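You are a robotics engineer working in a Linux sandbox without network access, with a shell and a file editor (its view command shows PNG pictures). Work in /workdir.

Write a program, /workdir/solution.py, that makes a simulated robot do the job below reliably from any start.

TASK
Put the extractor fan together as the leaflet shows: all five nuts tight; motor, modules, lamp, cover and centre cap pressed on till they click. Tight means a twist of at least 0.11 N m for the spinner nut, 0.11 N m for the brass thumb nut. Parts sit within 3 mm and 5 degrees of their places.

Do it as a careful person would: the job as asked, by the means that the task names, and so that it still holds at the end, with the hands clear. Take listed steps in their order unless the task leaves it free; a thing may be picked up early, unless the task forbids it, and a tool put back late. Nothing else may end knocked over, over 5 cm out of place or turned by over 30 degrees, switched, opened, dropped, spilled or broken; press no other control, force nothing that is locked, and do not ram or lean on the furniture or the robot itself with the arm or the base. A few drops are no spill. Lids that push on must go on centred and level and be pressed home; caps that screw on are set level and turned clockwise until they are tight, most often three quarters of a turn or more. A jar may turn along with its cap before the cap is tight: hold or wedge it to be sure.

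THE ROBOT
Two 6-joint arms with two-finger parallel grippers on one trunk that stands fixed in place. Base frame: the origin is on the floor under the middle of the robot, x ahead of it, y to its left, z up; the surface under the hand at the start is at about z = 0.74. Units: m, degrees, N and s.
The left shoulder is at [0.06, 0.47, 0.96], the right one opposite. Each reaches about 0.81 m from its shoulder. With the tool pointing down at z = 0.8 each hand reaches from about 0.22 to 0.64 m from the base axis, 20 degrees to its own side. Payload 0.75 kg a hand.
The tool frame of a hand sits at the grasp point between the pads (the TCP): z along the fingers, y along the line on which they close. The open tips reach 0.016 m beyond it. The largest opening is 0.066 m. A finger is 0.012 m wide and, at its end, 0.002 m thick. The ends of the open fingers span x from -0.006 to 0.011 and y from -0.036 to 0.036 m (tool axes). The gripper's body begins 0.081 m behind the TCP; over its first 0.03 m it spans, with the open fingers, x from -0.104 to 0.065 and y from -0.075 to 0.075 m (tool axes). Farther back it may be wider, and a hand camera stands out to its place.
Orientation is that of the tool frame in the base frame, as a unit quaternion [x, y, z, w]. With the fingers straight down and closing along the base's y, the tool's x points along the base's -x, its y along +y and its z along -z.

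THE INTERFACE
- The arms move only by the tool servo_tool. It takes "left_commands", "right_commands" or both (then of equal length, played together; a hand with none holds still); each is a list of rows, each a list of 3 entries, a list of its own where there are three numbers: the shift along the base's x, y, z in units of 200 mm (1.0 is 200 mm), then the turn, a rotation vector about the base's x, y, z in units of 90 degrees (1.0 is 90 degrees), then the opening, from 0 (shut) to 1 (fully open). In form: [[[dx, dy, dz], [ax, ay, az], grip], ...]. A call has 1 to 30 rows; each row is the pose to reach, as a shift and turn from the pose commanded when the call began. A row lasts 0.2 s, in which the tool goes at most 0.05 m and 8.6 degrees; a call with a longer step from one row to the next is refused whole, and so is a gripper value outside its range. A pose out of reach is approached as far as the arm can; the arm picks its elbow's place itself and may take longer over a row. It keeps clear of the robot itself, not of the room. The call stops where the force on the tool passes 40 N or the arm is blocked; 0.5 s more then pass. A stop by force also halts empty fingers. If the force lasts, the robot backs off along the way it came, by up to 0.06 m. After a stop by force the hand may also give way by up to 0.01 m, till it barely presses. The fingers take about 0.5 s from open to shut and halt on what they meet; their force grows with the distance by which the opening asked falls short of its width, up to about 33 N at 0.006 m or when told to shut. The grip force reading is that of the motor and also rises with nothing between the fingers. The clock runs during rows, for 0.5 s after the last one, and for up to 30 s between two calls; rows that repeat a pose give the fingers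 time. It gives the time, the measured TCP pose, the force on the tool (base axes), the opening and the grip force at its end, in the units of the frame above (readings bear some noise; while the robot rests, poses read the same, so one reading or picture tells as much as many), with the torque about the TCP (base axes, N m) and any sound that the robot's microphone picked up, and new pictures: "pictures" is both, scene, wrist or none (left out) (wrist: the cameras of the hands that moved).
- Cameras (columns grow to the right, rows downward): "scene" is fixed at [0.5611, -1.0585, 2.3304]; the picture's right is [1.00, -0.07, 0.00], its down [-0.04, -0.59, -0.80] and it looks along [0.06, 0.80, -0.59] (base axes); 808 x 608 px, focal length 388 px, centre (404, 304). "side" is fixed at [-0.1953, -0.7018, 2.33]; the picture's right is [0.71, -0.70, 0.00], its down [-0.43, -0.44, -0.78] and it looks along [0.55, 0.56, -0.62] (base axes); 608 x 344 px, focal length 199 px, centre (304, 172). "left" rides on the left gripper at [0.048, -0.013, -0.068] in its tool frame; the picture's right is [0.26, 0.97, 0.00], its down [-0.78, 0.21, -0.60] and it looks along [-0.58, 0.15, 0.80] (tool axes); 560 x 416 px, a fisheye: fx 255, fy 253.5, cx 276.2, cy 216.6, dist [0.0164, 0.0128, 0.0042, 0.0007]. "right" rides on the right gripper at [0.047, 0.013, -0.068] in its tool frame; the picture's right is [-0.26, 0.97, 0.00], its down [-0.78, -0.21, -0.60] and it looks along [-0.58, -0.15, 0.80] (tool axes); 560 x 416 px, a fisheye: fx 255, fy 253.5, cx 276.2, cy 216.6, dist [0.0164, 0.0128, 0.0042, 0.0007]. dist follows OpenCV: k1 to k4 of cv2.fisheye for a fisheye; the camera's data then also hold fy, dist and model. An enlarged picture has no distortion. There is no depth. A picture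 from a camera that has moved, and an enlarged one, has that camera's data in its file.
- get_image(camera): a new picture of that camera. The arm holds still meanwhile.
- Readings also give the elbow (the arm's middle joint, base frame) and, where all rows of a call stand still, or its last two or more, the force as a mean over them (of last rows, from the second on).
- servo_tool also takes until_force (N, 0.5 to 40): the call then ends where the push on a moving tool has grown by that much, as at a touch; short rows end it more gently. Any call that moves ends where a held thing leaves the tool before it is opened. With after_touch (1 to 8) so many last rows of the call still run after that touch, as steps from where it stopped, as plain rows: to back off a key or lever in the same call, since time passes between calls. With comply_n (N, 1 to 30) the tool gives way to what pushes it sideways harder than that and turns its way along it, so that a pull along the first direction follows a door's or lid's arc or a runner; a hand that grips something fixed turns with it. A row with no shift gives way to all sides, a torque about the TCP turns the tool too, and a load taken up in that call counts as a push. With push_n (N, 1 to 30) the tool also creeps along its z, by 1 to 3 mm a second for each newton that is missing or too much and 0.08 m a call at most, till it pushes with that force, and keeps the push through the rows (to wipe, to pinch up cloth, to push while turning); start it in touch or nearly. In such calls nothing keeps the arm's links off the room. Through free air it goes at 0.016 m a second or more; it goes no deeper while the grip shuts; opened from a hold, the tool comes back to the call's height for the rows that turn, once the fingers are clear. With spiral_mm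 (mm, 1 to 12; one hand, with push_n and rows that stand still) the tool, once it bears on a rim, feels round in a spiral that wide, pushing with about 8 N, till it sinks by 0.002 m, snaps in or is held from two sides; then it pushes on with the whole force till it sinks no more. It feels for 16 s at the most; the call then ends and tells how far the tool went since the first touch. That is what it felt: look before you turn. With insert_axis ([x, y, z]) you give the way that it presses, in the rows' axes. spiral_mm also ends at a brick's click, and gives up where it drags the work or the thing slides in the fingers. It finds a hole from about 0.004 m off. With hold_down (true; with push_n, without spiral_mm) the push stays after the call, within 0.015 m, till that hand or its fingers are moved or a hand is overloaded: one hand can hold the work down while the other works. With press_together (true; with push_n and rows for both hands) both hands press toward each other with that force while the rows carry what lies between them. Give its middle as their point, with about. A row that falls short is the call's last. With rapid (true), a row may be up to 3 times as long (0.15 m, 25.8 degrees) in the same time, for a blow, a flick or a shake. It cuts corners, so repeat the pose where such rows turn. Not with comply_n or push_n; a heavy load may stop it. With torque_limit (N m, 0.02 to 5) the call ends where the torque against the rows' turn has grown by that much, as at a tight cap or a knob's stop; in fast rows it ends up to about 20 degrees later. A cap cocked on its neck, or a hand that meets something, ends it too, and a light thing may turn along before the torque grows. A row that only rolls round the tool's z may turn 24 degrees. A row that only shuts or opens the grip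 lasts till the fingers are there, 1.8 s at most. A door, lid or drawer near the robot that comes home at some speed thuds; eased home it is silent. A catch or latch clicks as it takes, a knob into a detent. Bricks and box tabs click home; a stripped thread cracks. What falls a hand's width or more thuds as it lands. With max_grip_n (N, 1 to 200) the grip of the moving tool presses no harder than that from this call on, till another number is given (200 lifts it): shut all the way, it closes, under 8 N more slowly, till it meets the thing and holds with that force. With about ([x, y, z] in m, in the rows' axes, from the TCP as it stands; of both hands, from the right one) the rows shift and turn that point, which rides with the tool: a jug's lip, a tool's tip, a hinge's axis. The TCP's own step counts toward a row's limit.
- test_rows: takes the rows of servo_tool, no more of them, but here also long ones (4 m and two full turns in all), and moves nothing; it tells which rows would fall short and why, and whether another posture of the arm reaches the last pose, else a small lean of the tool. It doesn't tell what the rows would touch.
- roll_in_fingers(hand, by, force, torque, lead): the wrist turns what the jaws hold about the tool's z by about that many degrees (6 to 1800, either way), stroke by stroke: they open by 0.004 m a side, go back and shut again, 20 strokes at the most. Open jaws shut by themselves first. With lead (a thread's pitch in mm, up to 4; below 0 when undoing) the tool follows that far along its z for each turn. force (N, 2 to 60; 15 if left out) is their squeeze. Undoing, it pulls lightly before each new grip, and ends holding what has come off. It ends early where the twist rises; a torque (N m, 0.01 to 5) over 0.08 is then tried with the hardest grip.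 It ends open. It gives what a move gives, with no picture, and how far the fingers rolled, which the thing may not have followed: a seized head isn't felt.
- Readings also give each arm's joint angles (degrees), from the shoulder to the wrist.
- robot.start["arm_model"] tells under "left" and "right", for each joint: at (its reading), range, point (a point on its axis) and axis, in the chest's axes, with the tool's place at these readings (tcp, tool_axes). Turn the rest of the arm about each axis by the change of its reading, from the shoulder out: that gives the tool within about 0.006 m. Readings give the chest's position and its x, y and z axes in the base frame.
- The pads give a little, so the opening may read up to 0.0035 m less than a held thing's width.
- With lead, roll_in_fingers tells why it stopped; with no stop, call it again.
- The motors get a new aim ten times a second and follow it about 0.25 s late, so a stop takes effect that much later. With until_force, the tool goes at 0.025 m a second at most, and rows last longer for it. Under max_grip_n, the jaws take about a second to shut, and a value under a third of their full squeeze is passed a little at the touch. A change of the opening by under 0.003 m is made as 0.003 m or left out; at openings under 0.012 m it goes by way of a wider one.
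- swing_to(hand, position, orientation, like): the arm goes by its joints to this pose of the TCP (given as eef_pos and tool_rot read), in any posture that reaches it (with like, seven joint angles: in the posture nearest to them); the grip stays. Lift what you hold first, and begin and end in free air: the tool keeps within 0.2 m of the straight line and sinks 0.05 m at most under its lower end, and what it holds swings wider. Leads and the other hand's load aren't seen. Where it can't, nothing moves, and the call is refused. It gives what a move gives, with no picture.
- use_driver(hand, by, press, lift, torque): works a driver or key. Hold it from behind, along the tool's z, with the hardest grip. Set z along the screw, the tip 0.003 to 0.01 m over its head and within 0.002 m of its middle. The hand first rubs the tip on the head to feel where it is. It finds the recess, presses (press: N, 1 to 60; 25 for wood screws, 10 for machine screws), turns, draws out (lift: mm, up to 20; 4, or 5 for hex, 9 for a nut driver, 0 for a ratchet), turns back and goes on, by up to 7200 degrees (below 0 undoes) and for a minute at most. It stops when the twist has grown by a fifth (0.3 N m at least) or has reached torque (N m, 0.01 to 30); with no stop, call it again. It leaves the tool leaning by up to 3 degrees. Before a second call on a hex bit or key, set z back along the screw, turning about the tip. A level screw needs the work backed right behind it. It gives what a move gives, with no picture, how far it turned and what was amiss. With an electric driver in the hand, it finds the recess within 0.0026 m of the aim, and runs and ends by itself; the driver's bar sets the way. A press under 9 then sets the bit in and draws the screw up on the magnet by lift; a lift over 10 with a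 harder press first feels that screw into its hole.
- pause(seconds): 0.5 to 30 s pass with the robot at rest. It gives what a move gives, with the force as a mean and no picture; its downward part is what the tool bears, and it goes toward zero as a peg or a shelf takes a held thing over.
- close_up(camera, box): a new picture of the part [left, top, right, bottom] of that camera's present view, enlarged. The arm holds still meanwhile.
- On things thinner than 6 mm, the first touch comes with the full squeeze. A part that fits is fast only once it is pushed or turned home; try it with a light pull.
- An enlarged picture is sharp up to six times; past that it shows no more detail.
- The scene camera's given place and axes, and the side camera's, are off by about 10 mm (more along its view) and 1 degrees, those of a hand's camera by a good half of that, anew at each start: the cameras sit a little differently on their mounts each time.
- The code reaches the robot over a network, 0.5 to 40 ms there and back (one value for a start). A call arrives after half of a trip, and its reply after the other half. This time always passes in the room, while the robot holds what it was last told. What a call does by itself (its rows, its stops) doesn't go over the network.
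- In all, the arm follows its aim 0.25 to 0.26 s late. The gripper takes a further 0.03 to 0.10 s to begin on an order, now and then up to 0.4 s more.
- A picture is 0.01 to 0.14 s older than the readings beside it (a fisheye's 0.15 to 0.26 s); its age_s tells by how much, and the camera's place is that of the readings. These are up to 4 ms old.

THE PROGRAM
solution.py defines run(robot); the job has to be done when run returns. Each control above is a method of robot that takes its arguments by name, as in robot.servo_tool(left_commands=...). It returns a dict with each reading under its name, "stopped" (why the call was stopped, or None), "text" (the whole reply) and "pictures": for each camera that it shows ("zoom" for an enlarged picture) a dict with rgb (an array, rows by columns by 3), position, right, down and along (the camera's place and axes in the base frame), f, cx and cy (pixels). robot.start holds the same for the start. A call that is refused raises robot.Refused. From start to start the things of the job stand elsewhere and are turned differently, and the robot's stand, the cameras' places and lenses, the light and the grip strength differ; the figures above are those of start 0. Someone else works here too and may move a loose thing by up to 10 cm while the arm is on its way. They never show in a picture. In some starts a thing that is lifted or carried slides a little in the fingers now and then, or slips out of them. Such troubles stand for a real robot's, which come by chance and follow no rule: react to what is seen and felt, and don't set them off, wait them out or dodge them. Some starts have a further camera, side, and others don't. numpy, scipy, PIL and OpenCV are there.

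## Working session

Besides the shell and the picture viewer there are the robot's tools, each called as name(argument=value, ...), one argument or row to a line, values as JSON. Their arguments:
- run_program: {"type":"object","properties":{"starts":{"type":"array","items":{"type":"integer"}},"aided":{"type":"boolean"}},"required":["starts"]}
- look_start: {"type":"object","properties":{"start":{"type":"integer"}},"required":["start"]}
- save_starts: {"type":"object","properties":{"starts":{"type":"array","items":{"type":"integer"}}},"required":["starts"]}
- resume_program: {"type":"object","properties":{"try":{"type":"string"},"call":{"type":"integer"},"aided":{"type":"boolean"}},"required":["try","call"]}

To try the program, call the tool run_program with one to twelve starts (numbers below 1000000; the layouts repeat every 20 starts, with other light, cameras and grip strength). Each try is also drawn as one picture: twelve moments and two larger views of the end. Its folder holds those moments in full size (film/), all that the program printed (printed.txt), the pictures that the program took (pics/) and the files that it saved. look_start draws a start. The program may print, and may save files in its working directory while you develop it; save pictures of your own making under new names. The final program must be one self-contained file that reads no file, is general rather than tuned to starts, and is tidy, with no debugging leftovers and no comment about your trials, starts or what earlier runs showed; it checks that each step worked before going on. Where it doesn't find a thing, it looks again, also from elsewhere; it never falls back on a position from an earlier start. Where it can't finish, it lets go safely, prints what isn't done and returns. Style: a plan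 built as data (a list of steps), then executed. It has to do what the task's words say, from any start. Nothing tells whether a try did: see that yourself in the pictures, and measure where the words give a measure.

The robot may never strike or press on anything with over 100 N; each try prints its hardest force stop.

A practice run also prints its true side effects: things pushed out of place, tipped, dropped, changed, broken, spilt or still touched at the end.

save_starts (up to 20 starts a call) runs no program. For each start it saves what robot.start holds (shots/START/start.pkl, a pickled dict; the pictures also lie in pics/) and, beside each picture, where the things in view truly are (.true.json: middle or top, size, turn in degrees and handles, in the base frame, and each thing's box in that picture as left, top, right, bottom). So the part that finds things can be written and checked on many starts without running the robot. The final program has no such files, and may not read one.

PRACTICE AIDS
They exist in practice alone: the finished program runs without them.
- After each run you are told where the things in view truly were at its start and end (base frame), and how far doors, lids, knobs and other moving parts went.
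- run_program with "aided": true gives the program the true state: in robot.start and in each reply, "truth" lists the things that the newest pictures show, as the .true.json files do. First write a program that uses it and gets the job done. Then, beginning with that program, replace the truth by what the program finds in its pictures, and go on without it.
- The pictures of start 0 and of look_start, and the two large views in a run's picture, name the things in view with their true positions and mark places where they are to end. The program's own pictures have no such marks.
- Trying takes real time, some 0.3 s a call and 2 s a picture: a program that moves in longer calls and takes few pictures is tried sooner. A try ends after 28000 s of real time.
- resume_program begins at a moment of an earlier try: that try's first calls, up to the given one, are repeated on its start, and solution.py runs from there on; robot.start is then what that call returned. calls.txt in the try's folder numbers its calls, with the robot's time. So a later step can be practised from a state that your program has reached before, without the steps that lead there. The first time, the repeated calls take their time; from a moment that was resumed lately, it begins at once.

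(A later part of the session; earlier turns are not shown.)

```bash
cd /workdir; cat src/s1_geometry.py src/s2_models.py src/s2_parts.py
```

```text
"""Puts the extractor fan together.

The hand cameras are calibrated on the fingers and on the housing. Every thing is found by
matching an edge model of it, is measured again in the fingers and against its place before it
goes in, and is checked there afterwards. Lengths are in mm, angles in radians, and a pose is a
4 x 4 matrix in the base frame unless said otherwise.
"""
from dataclasses import dataclass
from functools import lru_cache

import cv2
import numpy as np
from scipy.optimize import lsq_linear
from scipy.spatial.transform import Rotation

DEG = np.pi / 180
TABLE = 740.0
BOARD_THICKNESS = 9.0


class Trouble(Exception):
    """An action did not work out; it may be tried again."""


# ---------------------------------------------------------------------------------- geometry

def move(x=0.0, y=0.0, z=0.0):
    """Translation; arrays give a stack of poses."""
    offset = np.stack(np.broadcast_arrays(x, y, z), -1)
    pose = np.tile(np.eye(4), offset.shape[:-1] + (1, 1))
    pose[..., :3, 3] = offset
    return pose


def turn(axis, angle):
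    """Rotation about "x", "y" or "z"; an array gives a stack of poses."""
    i, j = {"x": (1, 2), "y": (2, 0), "z": (0, 1)}[axis]
    pose = np.tile(np.eye(4), np.shape(angle) + (1, 1))
    pose[..., i, i] = pose[..., j, j] = np.cos(angle)
    pose[..., j, i] = np.sin(angle)
    pose[..., i, j] = -np.sin(angle)
    return pose


def from_vector(vector):
    """Pose from a shift and a rotation vector."""
    vector = np.asarray(vector, float)
    pose = move(*np.moveaxis(vector[..., :3], -1, 0))
    pose[..., :3, :3] = Rotation.from_rotvec(vector[..., 3:]).as_matrix()
    return pose


def to_vector(pose):
    return np.concatenate([pose[..., :3, 3], Rotation.from_matrix(pose[..., :3, :3]).as_rotvec()], -1)


inverse = np.linalg.inv


def apply(pose, points):
    return points @ np.swapaxes(pose[..., :3, :3], -1, -2) + pose[..., None, :3, 3]


def unit(vector):
    vector = np.asarray(vector, float)
    return vector / np.maximum(np.linalg.norm(vector, axis=-1, keepdims=True), 1e-12)


def length(vector):
    return np.linalg.norm(vector, axis=-1)


def lean(pose):
    """Angle between a pose's z axis and the vertical."""
    return np.arccos(np.clip(pose[..., 2, 2], -1, 1))


def heading(pose):
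    return np.arctan2(pose[..., 1, 0] - pose[..., 0, 1], pose[..., 0, 0] + pose[..., 1, 1])


def levelled(pose):
    return move(*pose[:3, 3]) @ turn("z", heading(pose))


def wrapped(angle, period=2 * np.pi):
    return (angle + period / 2) % period - period / 2


def around(count, period=2 * np.pi):
    return np.arange(count) * period / count


def spread(low, high, step):
    """Evenly spaced values from low to high, both included, no farther apart than step."""
    return np.linspace(low, high, int(np.ceil(abs(high - low) / step)) + 1)


def lattice(*axes):
    return np.stack(np.meshgrid(*axes, indexing="ij"), -1).reshape(-1, len(axes))


def products(first, second):
    """Every pose of one stack times every pose of another."""
    return (first.reshape(-1, 1, 4, 4) @ second.reshape(1, -1, 4, 4)).reshape(-1, 4, 4)


DOWN = turn("y", np.pi)


# ------------------------------------------------------------------------------------ shapes

class Shape:
    """The edges that a thing shows, the solids that hide edges, and points all over its skin."""

    FACES = ((0, 1, 3), (4, 5, 7), (0, 1, 5), (2, 3, 7), (0, 2, 6), (1, 3, 7))
    EDGES = [(i, i | bit) for bit in (1, 2, 4) for i in range(8) if not i & bit]

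    def __init__(self, spacing):
        self.spacing = spacing
        self.edges = np.zeros((0, 6))       # point, direction
        self.flanks = np.zeros((0, 5))      # axis x and y, radius, height, slope
        self.planes = np.zeros((0, 6, 4))   # the six faces of each block
        self.tubes = np.zeros((0, 6))       # axis x and y, inner and outer radius, bottom, top
        self.skin = np.zeros((0, 3))

    def _stations(self, span, least):
        count = max(least, int(span / self.spacing))
        return (np.arange(count) + 0.5) / count

    def line(self, start, end):
        start, end = np.array(start, float), np.array(end, float)
        points = start + self._stations(length(end - start), 2)[:, None] * (end - start)
        self.edges = np.r_[self.edges, np.c_[points, np.tile(unit(end - start), (len(points), 1))]]

    def polygon(self, corners):
        for start, end in zip(corners, np.roll(corners, 1, 0)):
            self.line(start, end)

    def rectangle(self, x, y, width, depth, z):
        self.polygon(np.array([[-1, -1, 0], [1, -1, 0], [1, 1, 0], [-1, 1, 0]]) * [width / 2, depth / 2, 0] + [x, y, z])

    def circle(self, radius, z, x=0.0, y=0.0):
        angle = 2 * np.pi * self._stations(2 * np.pi * radius, 12)
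        cos, sin, zero = np.cos(angle), np.sin(angle), 0 * angle
        self.edges = np.r_[self.edges, np.c_[x + radius * cos, y + radius * sin, z + zero, -sin, cos, zero]]

    def flank(self, low, high, x=0.0, y=0.0):
        """The side of a cylinder or cone between two (radius, height) pairs."""
        span = np.subtract(high, low, dtype=float)
        profile = low + self._stations(1.5 * length(span), 2)[:, None] * span
        one = np.ones(len(profile))
        self.flanks = np.r_[self.flanks, np.c_[x * one, y * one, profile, span[0] / span[1] * one]]

    def tube(self, inner, outer, bottom, top, x=0.0, y=0.0):
        """A solid ring, or a solid cylinder if inner is 0."""
        self.tubes = np.r_[self.tubes, [[x, y, inner, outer, bottom, top]]]
        profile = np.r_[lattice(spread(inner, outer, 1.8), [bottom, top]), lattice([outer], spread(bottom, top, 1.8))]
        angle = around(int(3.5 * outer) + 4)
        radius, z = profile[:, :1], profile[:, 1:] + 0 * angle
        points = np.stack([x + radius * np.cos(angle), y + radius * np.sin(angle), z], -1)
        self.skin = np.r_[self.skin, points.reshape(-1, 3)]

    def block(self, corners, edged=False):
        """A convex solid with eight corners in the order that lattice gives them."""
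        corners = np.asarray(corners, float)
        a, b, c = (corners[list(index)] for index in zip(*self.FACES))
        normal = unit(np.cross(b - a, c - a))
        normal *= np.sign(((a - corners.mean(0)) * normal).sum(1))[:, None]
        self.planes = np.r_[self.planes, [np.c_[normal, -(normal * a).sum(1)]]]
        cube = corners.reshape(2, 2, 2, 3)
        steps = [spread(0, 1, self.spacing / max(length(np.diff(cube, axis=k)).max(), 1e-3)) for k in range(3)]
        shares = np.concatenate([lattice(*[[0, 1] if k == face else steps[k] for k in range(3)]) for face in range(3)])
        weights = np.prod(np.abs(1 - lattice([0, 1], [0, 1], [0, 1]) - shares[:, None]), axis=2)
        self.skin = np.r_[self.skin, weights @ corners]
        for i, j in self.EDGES if edged else ():
            self.line(corners[i], corners[j])

    def box(self, x, y, z, edged=False):
        self.block(lattice(x, y, z), edged)

    def lathe(self, profile, bore=0.0, x=0.0, y=0.0):
        """A turned body whose outer corners are the (radius, height) pairs, from the bottom up."""
        for radius, z in profile:
            self.circle(radius, z, x, y)
        for low, high in zip(profile, profile[1:]):
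            if high[1] > low[1]:
                self.tube(bore, min(low[0], high[0]), low[1] - 0.3, high[1] + 0.3, x, y)
            if high[1] - low[1] > 2.1:
                self.flank(low, high, x, y)

    def outline(self, eye):
        """Points and directions of all edges, with the flanks as they show from eye."""
        x, y, radius, z, slope = self.flanks.T
        cosine = (radius + slope * (eye[2] - z)) / np.maximum(np.hypot(eye[0] - x, eye[1] - y), 1e-6)
        found = [self.edges]
        for side in (-1, 1):
            angle = np.arctan2(eye[1] - y, eye[0] - x) + side * np.arccos(np.clip(cosine, -1, 1))
            cos, sin = np.cos(angle), np.sin(angle)
            rows = np.c_[x + radius * cos, y + radius * sin, z, unit(np.c_[slope * cos, slope * sin, 1 + 0 * z])]
            found.append(rows[np.abs(cosine) < 1])
        return np.concatenate(found)

    def hides(self, points, eye, slack=0.35):
        """Which points cannot be seen from eye; the solids count as thinner by slack."""
        ray = eye - points + 1e-7
        hidden = np.zeros(len(points), bool)
        if len(self.planes):
            normals, offsets = self.planes[..., :3].reshape(-1, 3).T, self.planes[..., 3].ravel()
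            rate = (ray @ normals).reshape(len(points), len(self.planes), 6)
            crossing = -(points @ normals + offsets + slack).reshape(rate.shape) / rate
            enter = np.where(rate < 0, crossing, 0).max(2)
            hidden |= (np.maximum(enter, 0) < np.minimum(np.where(rate > 0, crossing, 1).min(2), 1)).any(1)
        if len(self.tubes):
            x, y, inner, outer, bottom, top = self.tubes.T
            dx, dy, dz = ray.T[..., None]
            px, py, pz = points[:, :1] - x, points[:, 1:2] - y, points[:, 2:]
            square = dx * dx + dy * dy
            nearest = -(px * dx + py * dy) / square
            miss = nearest ** 2 - (px * px + py * py) / square
            outside = np.sqrt(np.maximum(miss + (outer - slack) ** 2 / square, 0))
            inside = np.sqrt(np.maximum(miss + (inner + slack) ** 2 * (inner > 0) / square, 0))
            low, high = (bottom + slack - pz) / dz, (top - slack - pz) / dz
            enter = np.maximum(np.maximum(np.minimum(low, high), nearest - outside), 0)
            leave = np.minimum(np.minimum(np.maximum(low, high), nearest + outside), 1)
            hidden |= ((enter < leave) & ((enter < nearest - inside) | (leave > nearest + inside))).any(1)
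        return hidden


DUCT_X = -30.0
SOCKET_X = 76.0
PLATE_TOP = 10.0
DUCT_TOP = 64.0
STUDS = [(DUCT_X + x, y) for x in (-58.0, 58.0) for y in (-58.0, 58.0)]


def housing_shape():
    shape = Shape(2.5)
    shape.box((-108, 108), (-80, 80), (0, PLATE_TOP), edged=True)
    shape.lathe([(53.4, PLATE_TOP), (53.4, DUCT_TOP)], 49.9, DUCT_X)
    shape.circle(49.9, DUCT_TOP, DUCT_X)
    for x, y, inner, outer, top in ((DUCT_X, 0, 20.3, 23.8, 19.7), (SOCKET_X, -58, 7.3, 10.6, 17.3)):
        shape.tube(inner, outer, PLATE_TOP, top, x, y)
        shape.flank((outer, PLATE_TOP), (outer, top), x, y)
        for radius, z in ((inner, top), (outer, top), (inner, PLATE_TOP)):
            shape.circle(radius, z, x, y)
    shape.circle(10.6, PLATE_TOP, SOCKET_X, -58)
    for x, y in STUDS:
        shape.lathe([(6.95, PLATE_TOP), (6.95, DUCT_TOP), (2.5, DUCT_TOP), (2.5, 77.5)], 0, x, y)
    top = 17.7
    for z in (PLATE_TOP, top):
        for y, width, depth in ((20, 34.6, 91.8), (42, 23.4, 35.3), (-8, 23.4, 23.4)):
            shape.rectangle(SOCKET_X, y, width, depth, z)
    for y in ((-25.9, -19.7), (3.7, 24.35), (59.65, 65.9)):
        shape.box((SOCKET_X - 17.3, SOCKET_X + 17.3), y, (PLATE_TOP - 1, top))
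    for x in ((-17.3, -11.7), (11.7, 17.3)):
        shape.box(np.add(x, SOCKET_X), (-25.9, 65.9), (PLATE_TOP - 1, top))
    return shape


def turned_shape(profile, bore=0.0, rims=()):
    shape = Shape(1.2)
    shape.lathe(profile, bore)
    for radius, z in rims:
        shape.circle(radius, z)
    return shape


def spinner_shape():
    shape = turned_shape([(12, 0.3), (12, 10.8)])
    dome = [(12, 10.8), (11.3, 12.9), (10, 14.8), (8.3, 16.2), (6.3, 17.2), (3, 17.9)]
    for low, high in zip(dome, dome[1:]):
        shape.tube(0, high[0], low[1] - 0.3, high[1])
        shape.flank(low, high)
    return shape


def module_shape(depth):
    shape = Shape(1.5)
    shape.box((-10.9, 10.9), (-depth / 2, depth / 2), (0.1, 27.8), edged=True)
    shape.tube(0, 5, 27, 29.6)
    shape.circle(5, 29.6)
    return shape


def cover_shape():
    shape = Shape(2.0)
    shape.box((-21, 21), (-49.5, 49.5), (0, 35.7), edged=True)
    return shape


def impeller_shape():
    shape = turned_shape([(17, 0), (17, 24)], 3.35, [(3.35, 24), (3.35, 0)])
    for angle in around(5):
        blade = turn("z", angle) @ move(z=9.2) @ turn("x", 23.5 * DEG)
        for side in (-1, 1):
            shape.line(*apply(blade, np.array([[17, 7.4 * side, 0], [38, 13.3 * side, 0]])))
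        shape.line(*apply(blade, np.array([[44.1, -8, 0], [44.1, 8, 0]])))
        corners = np.r_[lattice([15], [-6.5, 6.5], [-2, 0]), lattice([44], [-13, 13], [-2, 0])]
        shape.block(apply(blade, corners))
    return shape


def grille_shape():
    shape = Shape(2.0)
    shape.lathe([(17.9, 4), (17.9, 24)], 14.7)
    shape.circle(14.7, 24)
    shape.tube(14.7, 56.8, 0, 3)
    shape.circle(56.8, 3.3)
    for angle in around(4) + np.pi / 4:
        x, y, _ = apply(turn("z", angle), np.array([[82.0, 0, 0]]))[0]
        shape.tube(3.1, 9, 0, 4, x, y)
        for radius, z in ((9, 4), (3.1, 4), (9, 0)):
            shape.circle(radius, z, x, y)
        shape.block(apply(turn("z", angle), lattice([55, 75], [-5, 5], [0, 4])))
        for side in (-5, 5):
            shape.line(*apply(turn("z", angle), np.array([[58, side, 4], [73, side, 4]])))
    return shape


def board_shape():
    shape = Shape(4.0)
    shape.box((-135, 135), (-150, 150), (0, BOARD_THICKNESS), edged=True)
    return shape


FINGERTIP = 16.0


def finger_wedge(opening, side):
    tip = lattice([FINGERTIP], [-1.4, 8.0], [0, 1.65])
    root = lattice([-25], [-15.8, 16.7], [4.1, 18.7])
    return (np.r_[tip, root][:, [1, 2, 0]] + [0, opening / 2, 0]) * [1, side, 1]


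@lru_cache(maxsize=None)
def fingers_shape(opening):
    """Both fingers in the tool frame."""
    shape = Shape(2.0)
    for side in (-1, 1):
        wedge = finger_wedge(opening, side)
        shape.block(wedge)
        for i, j in Shape.EDGES:
            if i < 4:
                shape.line(wedge[i], wedge[j])
        rows = [wedge[4:]] + [lattice([-width, width], side * (opening / 2 + np.array([4, 36])), [z])
                              for width, z in ((20, -42), (22, -81))]
        for near, far in zip(rows, rows[1:]):
            shape.block(np.r_[near, far])
    return shape


HOUSING = housing_shape()
BOARD = board_shape()


@dataclass(eq=False)
class Kind:
    """One sort of part. Its frame has z up and the origin under its middle when it is the right way up."""
    name: str
    shape: Shape
    symmetry: int       # how many headings look alike; 0 for a round part
    widths: tuple       # across x and across y, where the fingers may hold it
    tips: float         # height of the fingertips on it

    def __post_init__(self):
        skin = self.shape.skin
        self.height = skin[:, 2].max()
        self.radius = length(skin[:, :2]).max()
        self.hull = skin[np.unique(np.round(skin / max(3, self.radius / 8)), axis=0, return_index=True)[1]]
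        self.spins = turn("z", around(self.symmetry or 24))

    def middle(self, pose):
        return (pose @ move(z=min(self.height, 30) / 2))[..., :3, 3]


MOTOR = Kind("motor", turned_shape([(20, 1.5), (20, 16), (20, 24), (20, 28.5), (18.5, 30), (6, 30), (6, 31), (3, 31),
                                    (3, 62), (2, 63)]), 0, (40, 40), 15)
IMPELLER = Kind("impeller", impeller_shape(), 5, (34, 34), 14.5)
SPINNER = Kind("spinner nut", spinner_shape(), 0, (24, 24), 2.5)
LAMP = Kind("lamp", turned_shape([(7, 0.3), (7, 12), (7, 22), (5, 24)]), 0, (14, 14), 11)
SENSOR = Kind("humidity sensor", module_shape(21.8), 4, (22, 22), 13)
TIMER = Kind("timer", module_shape(33.8), 2, (22, 34), 13)
COVER = Kind("terminal cover", cover_shape(), 2, (42, None), 20)
GRILLE = Kind("grille", grille_shape(), 4, (36, 36), 9)
NUT = Kind("thumb nut", turned_shape([(10, 0.55), (10, 11.45), (9.45, 12)], 2.95, [(2.95, 12), (4, 0)]), 0, (20, 20), 2.5)
CAP = Kind("centre cap", turned_shape([(14, 0), (14, 5.4), (21, 5.6), (21, 12), (19, 14)]), 0, (42, 42), 4)
```

```bash
cd /workdir; cat src/s3_vision.py
```

```text
# ------------------------------------------------------------------------------------ vision

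class View:
    """An enlarged picture of a hand camera, with the camera's pose and what blocks its sight."""

    def __init__(self, picture, pose, screens):
        self.focal = float(picture["f"])
        self.centre = np.array([picture["cx"], picture["cy"]]) - 0.5
        self.rgb = np.ascontiguousarray(picture["rgb"][..., :3])
        self.size = np.array(self.rgb.shape[1::-1])
        self.lab = cv2.GaussianBlur(cv2.cvtColor(self.rgb.astype(np.float32) / 255, cv2.COLOR_RGB2Lab), (0, 0), 0.9)
        self.pose = pose
        self.screens = screens
        self._fields = {}

    def pixels(self, points):
        """Pixels of points given in the camera's frame."""
        return self.centre + self.focal * points[..., :2] / np.maximum(points[..., 2:], 1.0)

    def project(self, points):
        return self.pixels(apply(inverse(self.pose), points))

    def cast(self, pixels, height):
        """Where the rays through pixels reach a height."""
        rays = np.c_[(pixels - self.centre) / self.focal, np.ones(len(pixels))] @ self.pose[:3, :3].T
        return self.pose[:3, 3] + rays * ((height - self.pose[2, 3]) / np.minimum(rays[:, 2], -0.05))[:, None]

    def shows(self, points):
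        """Which points lie in the picture and behind none of its screens."""
        pixels = self.project(points)
        seen = ((pixels > 3) & (pixels < self.size - 4)).all(1)
        for shape, pose in self.screens:
            local = inverse(pose)
            seen[seen] = ~shape.hides(apply(local, points[seen]), (local @ self.pose)[:3, 3], slack=-0.5)
        return seen

    def edges(self, shape, pose, screened=True):
        """The edge points of a shape that can be seen: in its own frame, as pixels, and their normals."""
        relative = inverse(self.pose) @ pose
        eye = inverse(relative)[:3, 3]
        outline = shape.outline(eye)
        outline = outline[~shape.hides(outline[:, :3], eye)]
        if screened:
            outline = outline[self.shows(apply(pose, outline[:, :3]))]
        pixels = self.pixels(apply(relative, outline[:, :3]))
        along = unit(self.pixels(apply(relative, outline[:, :3] + 0.05 * outline[:, 3:])) - pixels)
        return outline[:, :3], pixels, along[:, ::-1] * [-1, 1]

    def seek(self, pixels, normals, reach):
        """Distance along each normal to the likeliest edge in the picture, and its strength from 0 to 1."""
        step = max(0.5, reach / 16)
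        offsets = np.arange(-np.ceil(reach / step) - 2, np.ceil(reach / step) + 3) * step
        profile = 0
        for aside in (-2, -1, 0, 1, 2):
            at = (pixels + aside * normals[:, ::-1] * [1, -1])[:, None] + offsets[:, None] * normals[:, None]
            profile += cv2.remap(self.lab, at.astype(np.float32), None, cv2.INTER_LINEAR, borderMode=cv2.BORDER_REPLICATE)
        slope = length(profile[:, 2:] - profile[:, :-2]) / 5
        before, middle, after = slope[:, :-2], slope[:, 1:-1], slope[:, 2:]
        strength = ((middle >= before) & (middle > after) & (middle > 0.5)) * (middle / (middle + 2)) ** 2
        best = (np.arange(len(pixels)), (strength * np.exp(-1.4 * (offsets[2:-2] / reach) ** 2)).argmax(1))
        peak = (before - after)[best] / np.minimum(2 * (before + after - 2 * middle)[best], -1e-6)
        return offsets[2:-2][best[1]] + step * np.clip(peak, -0.5, 0.5), strength[best]

    def field(self, level):
        """Edge directions as doubled-angle vectors, on a grid 2 ** level times coarser and with an empty rim."""
        if level not in self._fields:
            lab = self.lab
            for _ in range(level):
                lab = cv2.pyrDown(lab)
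            gx, gy = cv2.Sobel(lab, cv2.CV_32F, 1, 0) / 8, cv2.Sobel(lab, cv2.CV_32F, 0, 1) / 8
            field = np.dstack([(gx * gx - gy * gy).sum(2), 2 * (gx * gy).sum(2)])
            field = cv2.GaussianBlur(field / (length(field)[..., None] + 4), (0, 0), 1.0)
            field[[0, -1]] = field[:, [0, -1]] = 0
            self._fields[level] = field
        return self._fields[level]

    def scale(self, point):
        """Pixels per mm at a point."""
        return self.focal / max((inverse(self.pose) @ np.r_[point, 1])[2], 20.0)


@dataclass
class Match:
    """A fitted pose, the share of its edges that the pictures show, and how sharply they fix it."""
    pose: np.ndarray
    score: float
    information: np.ndarray


def sweep(view, shape, poses, offsets, step, keep, samples=90, peaks=1, screened=False):
    """The best few of all poses, each shifted by all offsets (step apart), by a rough comparison of edges."""
    level = int(np.clip(round(np.log2(step * view.scale(poses[0][:3, 3]) / 1.7)), 0, 4))
    field = view.field(level)
    height, width = field.shape[:2]
    field = field.reshape(-1, 2)
    to_camera = inverse(view.pose)
    shifts = (offsets @ to_camera[:3, :3].T).astype(np.float32)
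    focal, (cx, cy) = np.float32(view.focal / 2 ** level), (view.centre / 2 ** level + 0.5).astype(np.float32)
    found = []
    for pose in poses:
        points, _, normals = view.edges(shape, pose, screened)
        if len(points) < 6:
            continue
        some = spread(0, len(points) - 1, max(1, len(points) / samples)).astype(int)
        x, y, z = apply(to_camera @ pose, points[some]).astype(np.float32).T[:, None] + shifts.T[..., None]
        zoom = focal / np.maximum(z, 20)
        cells = np.clip(y * zoom + cy, 0, height - 1).astype(np.int32) * width
        cells += np.clip(x * zoom + cx, 0, width - 1).astype(np.int32)
        nx, ny = normals[some].T
        wanted = np.c_[nx * nx - ny * ny, 2 * nx * ny].astype(np.float32).ravel()
        scores = field.take(cells, 0).reshape(len(shifts), -1) @ wanted / len(some)
        for _ in range(peaks):
            best = offsets[scores.argmax()]
            found.append((scores.max(), move(*best) @ pose))
            scores[length(offsets - best) < 2.3 * step] = -1
    return [pose for _, pose in sorted(found, key=lambda entry: -entry[0])[:keep]] or [poses[0]]


def fit(views, shape, pose, reach, prior=None):
    """Pulls a shape onto the edges within reach (mm). A prior is a pose and six spreads in its frame."""
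    damping = np.diag([0.02] * 3 + [10.0] * 3)
    widest = max(view.scale(pose[:3, 3]) for view in views) * reach
    ranges = [widest * 0.7 ** k for k in range(20) if widest * 0.7 ** k > 2.5] + [2.5, 2.0]
    for pixels_off in ranges:
        rows = []
        for view in views:
            points, pixels, normals = view.edges(shape, pose)
            if len(points) < 6:
                continue
            offset, strength = view.seek(pixels, normals, pixels_off)
            relative = inverse(view.pose) @ pose
            depth = apply(relative, points)[:, 2:]
            slope = np.c_[view.focal * normals, -((pixels - view.centre) * normals).sum(1)] / depth @ relative[:3, :3]
            rows.append(np.c_[slope, np.cross(points, slope), offset, strength])
        if not rows:
            return Match(pose, 0.0, damping)
        rows = np.concatenate(rows)
        jacobian, offset, strength = rows[:, :6], rows[:, 6], rows[:, 7]
        stiffness, pull = np.zeros((6, 6)), np.zeros(6)
        if prior is not None:
            stiffness = np.diag(1 / np.square(prior[1]))
            pull = stiffness @ to_vector(inverse(pose) @ prior[0])
        change = np.zeros(6)
        for _ in range(4):
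            weight = strength / (1 + ((offset - jacobian @ change) / (0.28 * pixels_off)) ** 2)
            information = jacobian.T @ (jacobian * weight[:, None])
            change = np.linalg.solve(information + stiffness + damping, jacobian.T @ (weight * offset) + pull)
        pose = pose @ from_vector(change)
    agreement = np.sqrt(strength) * np.exp(-0.5 * (offset - jacobian @ change) ** 2)
    return Match(pose, agreement.sum() / max(len(agreement), 30), information)


def best_fit(views, shape, poses, reach, prior=None):
    return max((fit(views, shape, pose, reach, prior) for pose in poses), key=lambda match: match.score)


def jiggle(views, shape, match, distance, enough, prior=None):
    """Shakes a poor match out of a fit to the wrong edges."""
    for offset in np.r_[np.eye(3), -np.eye(3)] * distance:
        if match.score < enough:
            match = max(match, fit(views, shape, move(*offset) @ match.pose, distance, prior), key=lambda m: m.score)
    return match


def disc(radius, step, heights=(0.0,)):
    """Offsets that fill a level circle."""
    side = np.arange(-(radius // step), radius // step + 1) * step
    offsets = lattice(side, side, heights)
    return offsets[length(offsets[:, :2]) <= radius + 1e-6]
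```

```bash
cd /workdir; cat src/s4_arm.py
```

```text
# -------------------------------------------------------------------------------------- arms

UPPER_ARM, ELBOW_SET, FOREARM, HAND = 300.0, 60.0, 300.0, 199.8
JOINT_LOW = np.array([-120, -80, 30, -150, 16, -168]) * DEG
JOINT_HIGH = np.array([120, 66, 160, 150, 121, 168]) * DEG
WIDEST = 66.0


def forward(joints):
    """Pose of the tool in the shoulder's frame."""
    waist, shoulder, elbow, forearm, wrist, roll = np.moveaxis(joints, -1, 0)
    return (turn("z", waist) @ turn("y", shoulder) @ move(ELBOW_SET, 0, UPPER_ARM) @ turn("y", elbow)
            @ move(z=FOREARM) @ turn("z", forearm) @ turn("y", wrist) @ turn("z", roll) @ move(z=HAND))


def backward(pose):
    """Joint angles for a tool pose in the shoulder's frame; out of reach gives a straight elbow."""
    x, y, z = np.moveaxis(pose[..., :3, 3] - HAND * pose[..., :3, 2], -1, 0)
    upper, skew = np.hypot(UPPER_ARM, ELBOW_SET), np.arctan2(ELBOW_SET, UPPER_ARM)
    bend = np.arccos(np.clip((x * x + y * y + z * z - upper ** 2 - FOREARM ** 2) / (2 * upper * FOREARM), -1, 1))
    slant = np.arctan2(np.hypot(x, y), z) - np.arctan2(FOREARM * np.sin(bend), upper + FOREARM * np.cos(bend))
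    waist = np.arctan2(y, x)
    hand = turn("y", -slant - bend) @ turn("z", -waist) @ pose
    return np.stack([waist, slant - skew, bend + skew, np.arctan2(hand[..., 1, 2], hand[..., 0, 2]),
                     lean(hand), np.arctan2(hand[..., 2, 1], -hand[..., 2, 0])], -1)


def strain(joints):
    """How awkward a posture is: 0 well inside the joints' ranges, infinite outside them."""
    room = np.minimum(joints - JOINT_LOW, JOINT_HIGH - joints) / DEG
    return np.where(room.min(-1) < 0, np.inf, np.square(np.clip(1 - room / 20, 0, 1)).sum(-1))


class Arm:
    """One arm with its gripper and camera; all poses are true ones, as far as they are calibrated."""

    SAG = np.array([0, -1.2, -0.45, 0, 0, 0]) * DEG
    PLAY = np.array([0.1, 0.85, 0.45, 0.08, 0.08, 0.08]) * DEG

    def __init__(self, link, name):
        self.link, self.name = link, name
        self.side = 1 if name == "left" else -1
        start = link.readings
        self.shoulder = move(*1000 * np.add(start["arm_model"][name]["point"][1], start["chest position"]))
        picture = start["pictures"][name]
        self.lens = np.array([picture["f"], picture["cx"], picture["cy"]])
        self.frame = np.array(picture["rgb"].shape[1::-1])
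        camera = move(*1000 * np.array(picture["position"]))
        axes = np.array([picture["right"], picture["down"], picture["along"]]).T
        camera[:3, :3] = Rotation.from_matrix(axes).as_matrix()
        self.given_mount = inverse(self.read_pose()) @ camera
        self.errors = np.zeros(18)      # joint offsets, error of the shoulder's pose, error of the camera's mount
        self.sag = self.SAG.copy()      # command minus angle of each joint, in the middle of its play
        self.trend = np.zeros(6)        # the way that each joint moved last
        self.aim = self.joints() + self.sag
        self.grip = WIDEST
        self.load = None                # the part in the fingers and its pose in the tool frame

    def reading(self, name):
        return self.link.readings[f"{self.name}_{name}"]

    def read_pose(self):
        pose = move(*1000 * np.array(self.reading("eef_pos")))
        pose[:3, :3] = Rotation.from_quat(self.reading("tool_rot")).as_matrix()
        return pose

    def joints(self):
        return backward(inverse(self.shoulder) @ self.read_pose())

    def width(self):
        return 1000 * self.reading("grip_width")

    def tool(self, joints=None, errors=None):
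        joints = self.joints() if joints is None else joints
        errors = self.errors if errors is None else errors
        return self.shoulder @ from_vector(errors[6:12]) @ forward(joints + errors[:6])

    def mount(self, errors=None):
        return self.given_mount @ from_vector((self.errors if errors is None else errors)[12:])

    def solve(self, poses):
        return backward(inverse(self.shoulder @ from_vector(self.errors[6:12])) @ poses) - self.errors[:6]

    def straight(self, start, end, step):
        """Joint angles along a straight line of the tool, without its start."""
        twist = to_vector(inverse(start) @ end)
        shares = np.linspace(0, 1, int(max(length(twist[:3]) / step, length(twist[3:]) / (4 * DEG))) + 2)[1:]
        return self.solve(start @ from_vector(shares[:, None] * twist))

    def follow(self, path, rest=2):
        """Drives through joint angles, leading each joint by its sag and its play."""
        aims = []
        for joints, change in zip(path, np.diff(np.r_[[self.joints()], path], axis=0)):
            self.trend = np.where(np.abs(change) > 0.03 * DEG, np.sign(change), self.trend)
            aims.append(joints + self.sag + self.trend * self.PLAY)
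        self._send(aims, rest)
        self.sag = np.clip(self.aim - self.joints() - self.trend * self.PLAY, self.SAG - 1.2 * DEG, self.SAG + 1.2 * DEG)

    def nudge(self, wanted, tip):
        """A small shift and turn of a point of the hand, which reverses neither shoulder nor elbow for their wide play."""
        joints = self.joints()
        here, moved = self.tool(joints) @ tip, self.tool(joints + 1e-5 * np.eye(6)) @ tip
        slope = np.c_[moved[:, :3, 3] - here[:3, 3], to_vector(moved @ inverse(here))[:, 3:]].T / 1e-5
        weight = 1 / np.array([0.1, 0.1, 0.3, 1.5 * DEG, 1.5 * DEG, 0.5 * DEG])
        change = lsq_linear(np.r_[slope * weight[:, None], np.eye(6) / (2 * DEG)], np.r_[wanted * weight, np.zeros(6)],
                            ([-1, 0, 0, -1, -1, -1], 1), method="bvls").x
        trend = np.where(np.abs(change) > 0.03 * DEG, np.sign(change), self.trend)
        play, self.trend = (trend - self.trend) * self.PLAY * [1, 0.5, 0.5, 1, 1, 1], trend
        self._send([self.aim + change + play], 1)

    def shift(self, offset, step=10.0, rest=1, **options):
        """Moves the commanded pose without a turn."""
        shares = np.linspace(0, 1, int(length(offset) / step) + 2)[1:, None]
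        aims = backward(move(*(shares * offset).T) @ forward(self.aim))
        self.trend = np.where(np.abs(aims[-1] - self.aim) > 0.3 * DEG, np.sign(aims[-1] - self.aim), self.trend)
        return self._send(list(aims), rest, **options)

    def lose_aim(self):
        """Takes the measured pose for the commanded one, as the robot does after a stop."""
        self.aim, self.trend = self.joints(), np.zeros(6)

    def reset_aim(self):
        """Commands the pose that holds the arm where it is, so that the commanded pose is known again."""
        self.aim, self.trend = self.joints() + self.sag, np.zeros(6)
        pose = self.shoulder @ forward(self.aim)
        self.link.call("swing_to", hand=self.name, position=(pose[:3, 3] / 1000).tolist(),
                       orientation=Rotation.from_matrix(pose[:3, :3]).as_quat().tolist(), like=self.reading("joint angles"))

    def _send(self, aims, rest, **options):
        steps = []
        for start, end in zip([self.aim] + aims, aims):
            ends = forward(np.array([start, end]))
            twist = to_vector(inverse(ends[0]) @ ends[1])
            only_roll = np.allclose(start[:5], end[:5], rtol=0, atol=1e-9)
            count = int(abs(end[5] - start[5]) / (22 * DEG) if only_roll
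                        else max(length(twist[:3]) / 44, length(twist[3:]) / (7.6 * DEG))) + 1
            steps += list(np.linspace(start, end, count + 1)[1:])
        steps += steps[-1:] * rest
        for batch in np.array_split(steps, int(np.ceil(len(steps) / 30))):
            origin, poses = forward(self.aim), forward(batch)
            shifts = (poses[:, :3, 3] - origin[:3, 3]) / 200
            turns = to_vector(poses @ inverse(origin))[:, 3:] / (90 * DEG)
            rows = [[a.tolist(), b.tolist(), self.grip / WIDEST] for a, b in zip(shifts, turns)]
            reply = self.link.call("servo_tool", **{f"{self.name}_commands": rows}, **options)
            self.aim = batch[-1]
            if reply["stopped"] or "out of reach" in reply["text"]:
                self.lose_aim()
                raise Trouble(f"the {self.name} hand stopped: {reply['stopped'] or 'out of reach'}")
        return reply

    def set_grip(self, width, rest=2, **options):
        self.grip = float(np.clip(width, 0, WIDEST))
        self._send([self.aim], rest, **options)

    def look(self, point, radius):
        """A view that takes in a ball around a point."""
        tool = self.tool()
        camera = tool @ self.mount()
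        x, y, z = (inverse(camera) @ np.r_[point, 1])[:3]
        focal, centre = self.lens[0], self.lens[1:]
        middle = centre + unit([x, y]) * focal * np.arctan2(np.hypot(x, y), z)
        half = np.clip(focal * np.arctan2(radius, length([x, y, z])), 36, 170)
        middle = np.clip(middle, half, self.frame - half)
        reply = self.link.call("close_up", camera=self.name, box=np.r_[middle - half, middle + half].tolist())
        return View(reply["pictures"]["zoom"], camera, [(fingers_shape(round(self.width())), tool)])


class Link:
    """The calls to the robot, with its latest readings."""

    def __init__(self, robot):
        self.robot = robot
        self.readings = dict(robot.start)

    def call(self, name, **arguments):
        try:
            reply = getattr(self.robot, name)(**arguments)
        except self.robot.Refused as refusal:
            raise Trouble(f"{name} was refused: {refusal}") from refusal
        self.readings.update({key: value for key, value in reply.items() if key != "pictures"})
        return reply
```

```bash
cd /workdir; cat src/s5_motion.py src/s6_hands.py
```

```text
# ------------------------------------------------------------------------------ free movement

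class Terrain:
    """A height map of the things on the table."""

    CORNER, CELL, CELLS = np.array([100.0, -860.0]), 2.0, (440, 860)

    def __init__(self, things):
        heights = np.full(self.CELLS, TABLE, np.float32)
        for shape, pose in things:
            points = apply(pose, shape.skin)
            gapless = np.full(self.CELLS, TABLE, np.float32)
            np.maximum.at(gapless, self._cells(points), points[:, 2])
            size = int(np.ceil(shape.spacing / self.CELL)) | 1
            heights = np.maximum(heights, cv2.morphologyEx(gapless, cv2.MORPH_CLOSE, np.ones((size, size))))
        self.heights = heights
        self.near = cv2.dilate(heights, cv2.getStructuringElement(cv2.MORPH_ELLIPSE, (3, 3)))
        self.far = cv2.dilate(heights, cv2.getStructuringElement(cv2.MORPH_ELLIPSE, (13, 13)))

    def _cells(self, points):
        cells = ((points[..., :2] - self.CORNER) / self.CELL).astype(int)
        return np.clip(cells[..., 0], 0, self.CELLS[0] - 1), np.clip(cells[..., 1], 0, self.CELLS[1] - 1)

    def height(self, points):
        return self.heights[self._cells(points)]

    def gap(self, poses, points, wide=False):
        """For each pose, how far its lowest point stays above what is under or close beside it."""
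        points = apply(poses, points)
        return (points[..., 2] - (self.far if wide else self.near)[self._cells(points)]).min(-1)

    def room(self, poses, opening, wide=False):
        """For each tool pose, the gap under the hand."""
        fingers, body = hand_points(round(opening))
        return np.minimum(self.gap(poses, fingers, wide), self.gap(poses, body, True) - 4)


@lru_cache(maxsize=None)
def hand_points(opening):
    """Points on the fingers and on the rest of the hand, in the tool frame."""
    fingers, body = Shape(5.0), Shape(19.0)
    for side in (-1, 1):
        fingers.block(finger_wedge(opening, side))
        body.box((-12, 12), side * (opening / 2 + np.array([12, 26])), (-81, -40))
    body.box((35, 62), (-30, 30), (-81, -66))
    body.box((-100, 62), (-72, 72), (-111, -81))
    wrist = Shape(45.0)
    wrist.box((-85, 70), (-60, 60), (-250, -111))
    return np.unique(fingers.skin.round(1), axis=0), np.unique(np.r_[body.skin, wrist.skin].round(1), axis=0)


def route(arm, goal, terrain, margin=14.0):
    """The lowest way to a tool pose that goes up, across and down clear of the terrain, as joint angles."""
    start = arm.tool()
    for level in min(start[2, 3], goal[2, 3]) + np.arange(0, 320, 12):
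        above = [move(z=max(0, level - pose[2, 3])) @ pose for pose in (start, goal)]
        first, last = arm.solve(np.array(above))
        samples = np.linspace(first, last, int(np.abs(last - first).max() / (1.5 * DEG)) + 2)
        poses = arm.tool(samples)
        gaps = terrain.room(poses, max(arm.grip, arm.width()), wide=True)
        if arm.load:
            part, held = arm.load
            gaps = np.minimum(gaps, terrain.gap(poses @ held, part.kind.hull, wide=True))
        if gaps.min() < margin or np.isinf(strain(last)):
            continue
        pace = np.maximum(length(np.diff(poses[:, :3, 3], axis=0)) / 36,
                          length(to_vector(inverse(poses[:-1]) @ poses[1:])[:, 3:]) / (6.5 * DEG))
        legs = [np.linspace(first, last, int(pace.max() * len(pace)) + 2)[1:]]
        if above[0][2, 3] > start[2, 3] + 1:
            legs.insert(0, np.r_[arm.straight(start, above[0], 22), [first]])
        if above[1][2, 3] > goal[2, 3] + 1:
            legs.append(np.r_[[last], arm.straight(above[1], goal, 22)])
        return np.concatenate(legs)
    return None


def travel(arm, goal, terrain):
    path = route(arm, goal, terrain)
    if path is None:
        raise Trouble(f"the {arm.name} hand has no free way")
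    arm.follow(path)


def effort(arm, poses):
    """The cost of going to each of the tool poses: an awkward posture and a long way both count."""
    joints = arm.solve(poses)
    return strain(joints) + np.abs(joints - arm.joints()) @ [0.2, 0.2, 0.2, 0.2, 0.2, 0.12]


def viewpoints(arm, point, distance, bearings, slants, rolls):
    """Tool poses that show a point clear of the fingers, from the given bearings and slants off the vertical."""
    sight = move(*arm.mount()[:3, 3]) @ turn("y", -15 * DEG) @ turn("x", -4 * DEG * arm.side)
    bearing, slant, roll = lattice(bearings, slants, rolls).T
    eyes = move(*point) @ turn("z", bearing) @ turn("y", slant) @ turn("z", roll - bearing) @ move(z=distance)
    return eyes @ DOWN @ inverse(sight)


def go_to_best(arm, poses, costs, terrain, margin=14.0):
    """Travels to the cheapest of the tool poses that is free and can be reached; returns its index."""
    costs = costs + effort(arm, poses)
    order = np.argsort(costs)[:np.isfinite(costs).sum()]
    for batch in np.array_split(order, len(order) // 60 + 1):
        for index in batch[terrain.room(poses[batch], max(arm.grip, arm.width()), wide=True) > margin][:4]:
            if route(arm, poses[index], terrain) is not None:
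                travel(arm, poses[index], terrain)
                return index
    raise Trouble(f"the {arm.name} hand cannot get there")


def park(arm, terrain):
    poses = arm.shoulder @ move(220, -30 * arm.side, 30) @ turn("z", np.arange(-90, 91, 30) * DEG) @ DOWN
    if length(arm.tool()[:3, 3] - poses[0, :3, 3]) > 60:
        go_to_best(arm, poses, 0.0, terrain)


# -------------------------------------------------------------------------------- calibration

ERROR_SPREAD = np.r_[[1.5 * DEG] * 6, [4.0] * 3, [0.15 * DEG] * 3, [6.0] * 3, [0.6 * DEG] * 3]


def whitener(match, millimetres, degrees):
    """Scales a match's pose error to units of its spread, allowing for what the pictures cannot tell."""
    floor = np.diag(np.square([millimetres] * 3 + [degrees * DEG] * 3))
    return np.linalg.cholesky(inverse(inverse(match.information + 1e-4 * np.eye(6)) + floor)).T


def calibrate(arm, finger_sights, housing_sights, housing=None):
    """Fits the arm's errors to matches in its camera's frame. Returns the housing's pose and each sight's misfit."""
    joints = np.array([angles for angles, _ in housing_sights]).reshape(-1, 6)
    matches = finger_sights + [match for _, match in housing_sights]
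    seen = inverse(np.array([match.pose for match in matches]))
    scales = np.array([whitener(match, 0.3, 0.3) for match in finger_sights]
                      + [whitener(match, 0.15, 0.06) for _, match in housing_sights])

    def housing_pose(values):
        return move(values[18], values[19], TABLE) @ turn("z", values[20])

    def misfits(values):
        mount = arm.mount(values[:18])
        expected = [inverse(mount)] * len(finger_sights)
        if len(joints):
            expected += list(inverse(arm.tool(joints, values[:18]) @ mount) @ housing_pose(values))
        return (scales @ to_vector(seen @ np.array(expected))[..., None])[..., 0]

    spreads = np.r_[ERROR_SPREAD, (1e3, 1e3, 1e3) if housing is None else (0.5, 0.5, 0.2 * DEG)]
    if housing is None:
        housing = arm.tool(joints[-1]) @ arm.mount() @ matches[-1].pose if len(joints) else np.eye(4)
    centre = np.r_[np.zeros(18), housing[:2, 3], heading(housing)]
    values = np.r_[arm.errors, centre[18:]]
    for tolerance in (1e3, 1e3, 30, 10, 5, 5):
        misfit = misfits(values)
        weight = 1 / np.sqrt(1 + np.square(length(misfit) / tolerance))[:, None]
        jacobian = np.array([((misfits(values + step) - misfit) * weight).ravel() for step in 1e-5 * np.eye(21)]).T / 1e-5
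        values = values - np.linalg.solve(jacobian.T @ jacobian + np.diag(spreads ** -2.0),
                                          jacobian.T @ (misfit * weight).ravel() + (values - centre) / spreads ** 2)
    arm.errors = values[:18]
    return housing_pose(values), length(misfits(values))[len(finger_sights):]


def in_camera(view, match):
    return Match(inverse(view.pose) @ match.pose, match.score, match.information)


def sight_fingers(arm, opening, reach):
    """Where the camera sees its own fingers, or None."""
    arm.set_grip(opening, rest=3)
    tool = arm.tool()
    view = arm.look(tool[:3, 3], 62)
    view.screens = []
    shape = fingers_shape(round(arm.width()))
    offsets = lattice(*[spread(-reach, reach, 2.0)] * 3)
    poses = [sweep(view, shape, [tool], part, 2.0, 1)[0] for part in np.array_split(offsets, 6)]
    match = max((fit([view], shape, pose, 3.0, (pose, [9, 9, 9] + [0.02] * 3)) for pose in poses), key=lambda m: m.score)
    return in_camera(view, match) if match.score > 0.3 else None


def search_housing(view, centre, radius):
    """Looks for the housing at any heading within radius of a point of the table."""
    found = []
    for x, y, _ in disc(radius, 90.0):
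        poses = move(centre[0] + x, centre[1] + y, TABLE) @ turn("z", around(45))
        found += sweep(view, HOUSING, poses, disc(66, 6.0), 6.0, 2, samples=150)
    rough = sorted((fit([view], HOUSING, pose, 8.0) for pose in found), key=lambda match: -match.score)
    return best_fit([view], HOUSING, [match.pose @ turn("z", angle) for match in rough[:2] for angle in (0, -0.05, 0.05)], 8.0)


def refind_housing(view, pose, radius):
    """Fits the housing where it is expected, then within radius of there, then anywhere near."""
    match = fit([view], HOUSING, pose, 4.0)
    if match.score < HOUSING_SEEN:
        poses = pose @ turn("z", np.arange(-6, 7, 2) * DEG)
        match = best_fit([view], HOUSING, sweep(view, HOUSING, poses, disc(radius, 2.5, (-6, 0, 6)), 2.5, 4, 200), 5.0)
    if match.score < HOUSING_SEEN:
        match = max(match, search_housing(view, pose[:3, 3], 95), key=lambda found: found.score)
    return jiggle([view], HOUSING, match, 3.5, HOUSING_SEEN)


HOUSING_SEEN = 0.5


# ----------------------------------------------------------------------------------- handling

@dataclass(eq=False)
class Part:
    kind: Kind
    pose: np.ndarray = None     # where it was last seen
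    seat: np.ndarray = None     # its pose in the housing's frame once it is in place


@dataclass
class Grasps:
    """Ways to hold a kind of part: tool poses in its frame, with width, pitch off its axis and height above the best."""
    poses: np.ndarray
    widths: np.ndarray
    pitches: np.ndarray
    lifts: np.ndarray


PAD = move(z=FINGERTIP - 3)


@lru_cache(maxsize=None)
def grasps_of(kind):
    if kind in (SENSOR, TIMER, COVER):
        sides = [(90 * DEG + k * np.pi / 2, kind.widths[k % 2]) for k in range(4) if kind.widths[k % 2]]
    else:
        sides = [(angle, kind.widths[0]) for angle in around(20)]
    side, pitch, lift = lattice(np.arange(len(sides)), np.array([-44, -36, -28, -20, -10, 0, 10, 20, 28, 36, 44]) * DEG, [0, 3]).T
    azimuth, width = np.array(sides)[side.astype(int)].T
    pad = inverse(PAD @ move(x=np.where(pitch == 0, 0, 2.5)))
    return Grasps(move(z=kind.tips + 3 + lift) @ turn("z", azimuth) @ turn("y", pitch) @ DOWN @ pad, width, pitch, lift)


def hand_costs(arm, poses, openings, terrain, least=0.8):
    """How awkward it is to put the open hand at each pose; infinite where it cannot go or would touch something."""
    costs = strain(arm.solve(poses))
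    for way_in in (poses @ move(z=-STANDOFF), move(z=70) @ poses):
        costs += 0.3 * strain(arm.solve(way_in))
    openings = np.minimum(np.broadcast_to(openings, costs.shape), WIDEST)
    for opening in np.unique(openings):
        some = np.flatnonzero(np.isfinite(costs) & (openings == opening))
        for batch in np.array_split(some, len(some) // 400 + 1):
            fingers, body = hand_points(round(opening))
            tight, loose = terrain.gap(poses[batch], fingers), terrain.gap(poses[batch], body, True)
            costs[batch] += np.where((tight < least) | (loose < 3), np.inf, np.clip(1 - loose / 20, 0, 1))
            costs[batch] += np.clip(-terrain.gap(poses[batch], fingers, True) / 10, 0, 0.6)
    return costs


STANDOFF = 38.0


def miss(arm, goal, tip):
    """Shift and turn, in the base's axes, that a point of the hand lacks from where a tool pose would put it."""
    now, wanted = arm.tool() @ tip, goal @ tip
    return np.r_[wanted[:3, 3] - now[:3, 3], to_vector(wanted @ inverse(now))[3:]]


def settle(arm, goal, tip, sideways, above):
    """Lowers a point of the hand to within the given distances beside and above its place; tells if that worked."""
    for _ in range(9):
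        error = miss(arm, goal, tip)
        if length(error[:2]) < sideways and error[2] > -above:
            return True
        if error[2] > 0.5:
            return False
        error[2] = min(0.55 * (error[2] + 0.4 * above), -0.3)
        arm.nudge(error, tip)
    return False


def glide(arm, goal, step=12.0):
    """Moves the hand along a straight line."""
    arm.follow(arm.straight(arm.tool(), goal, step))
```

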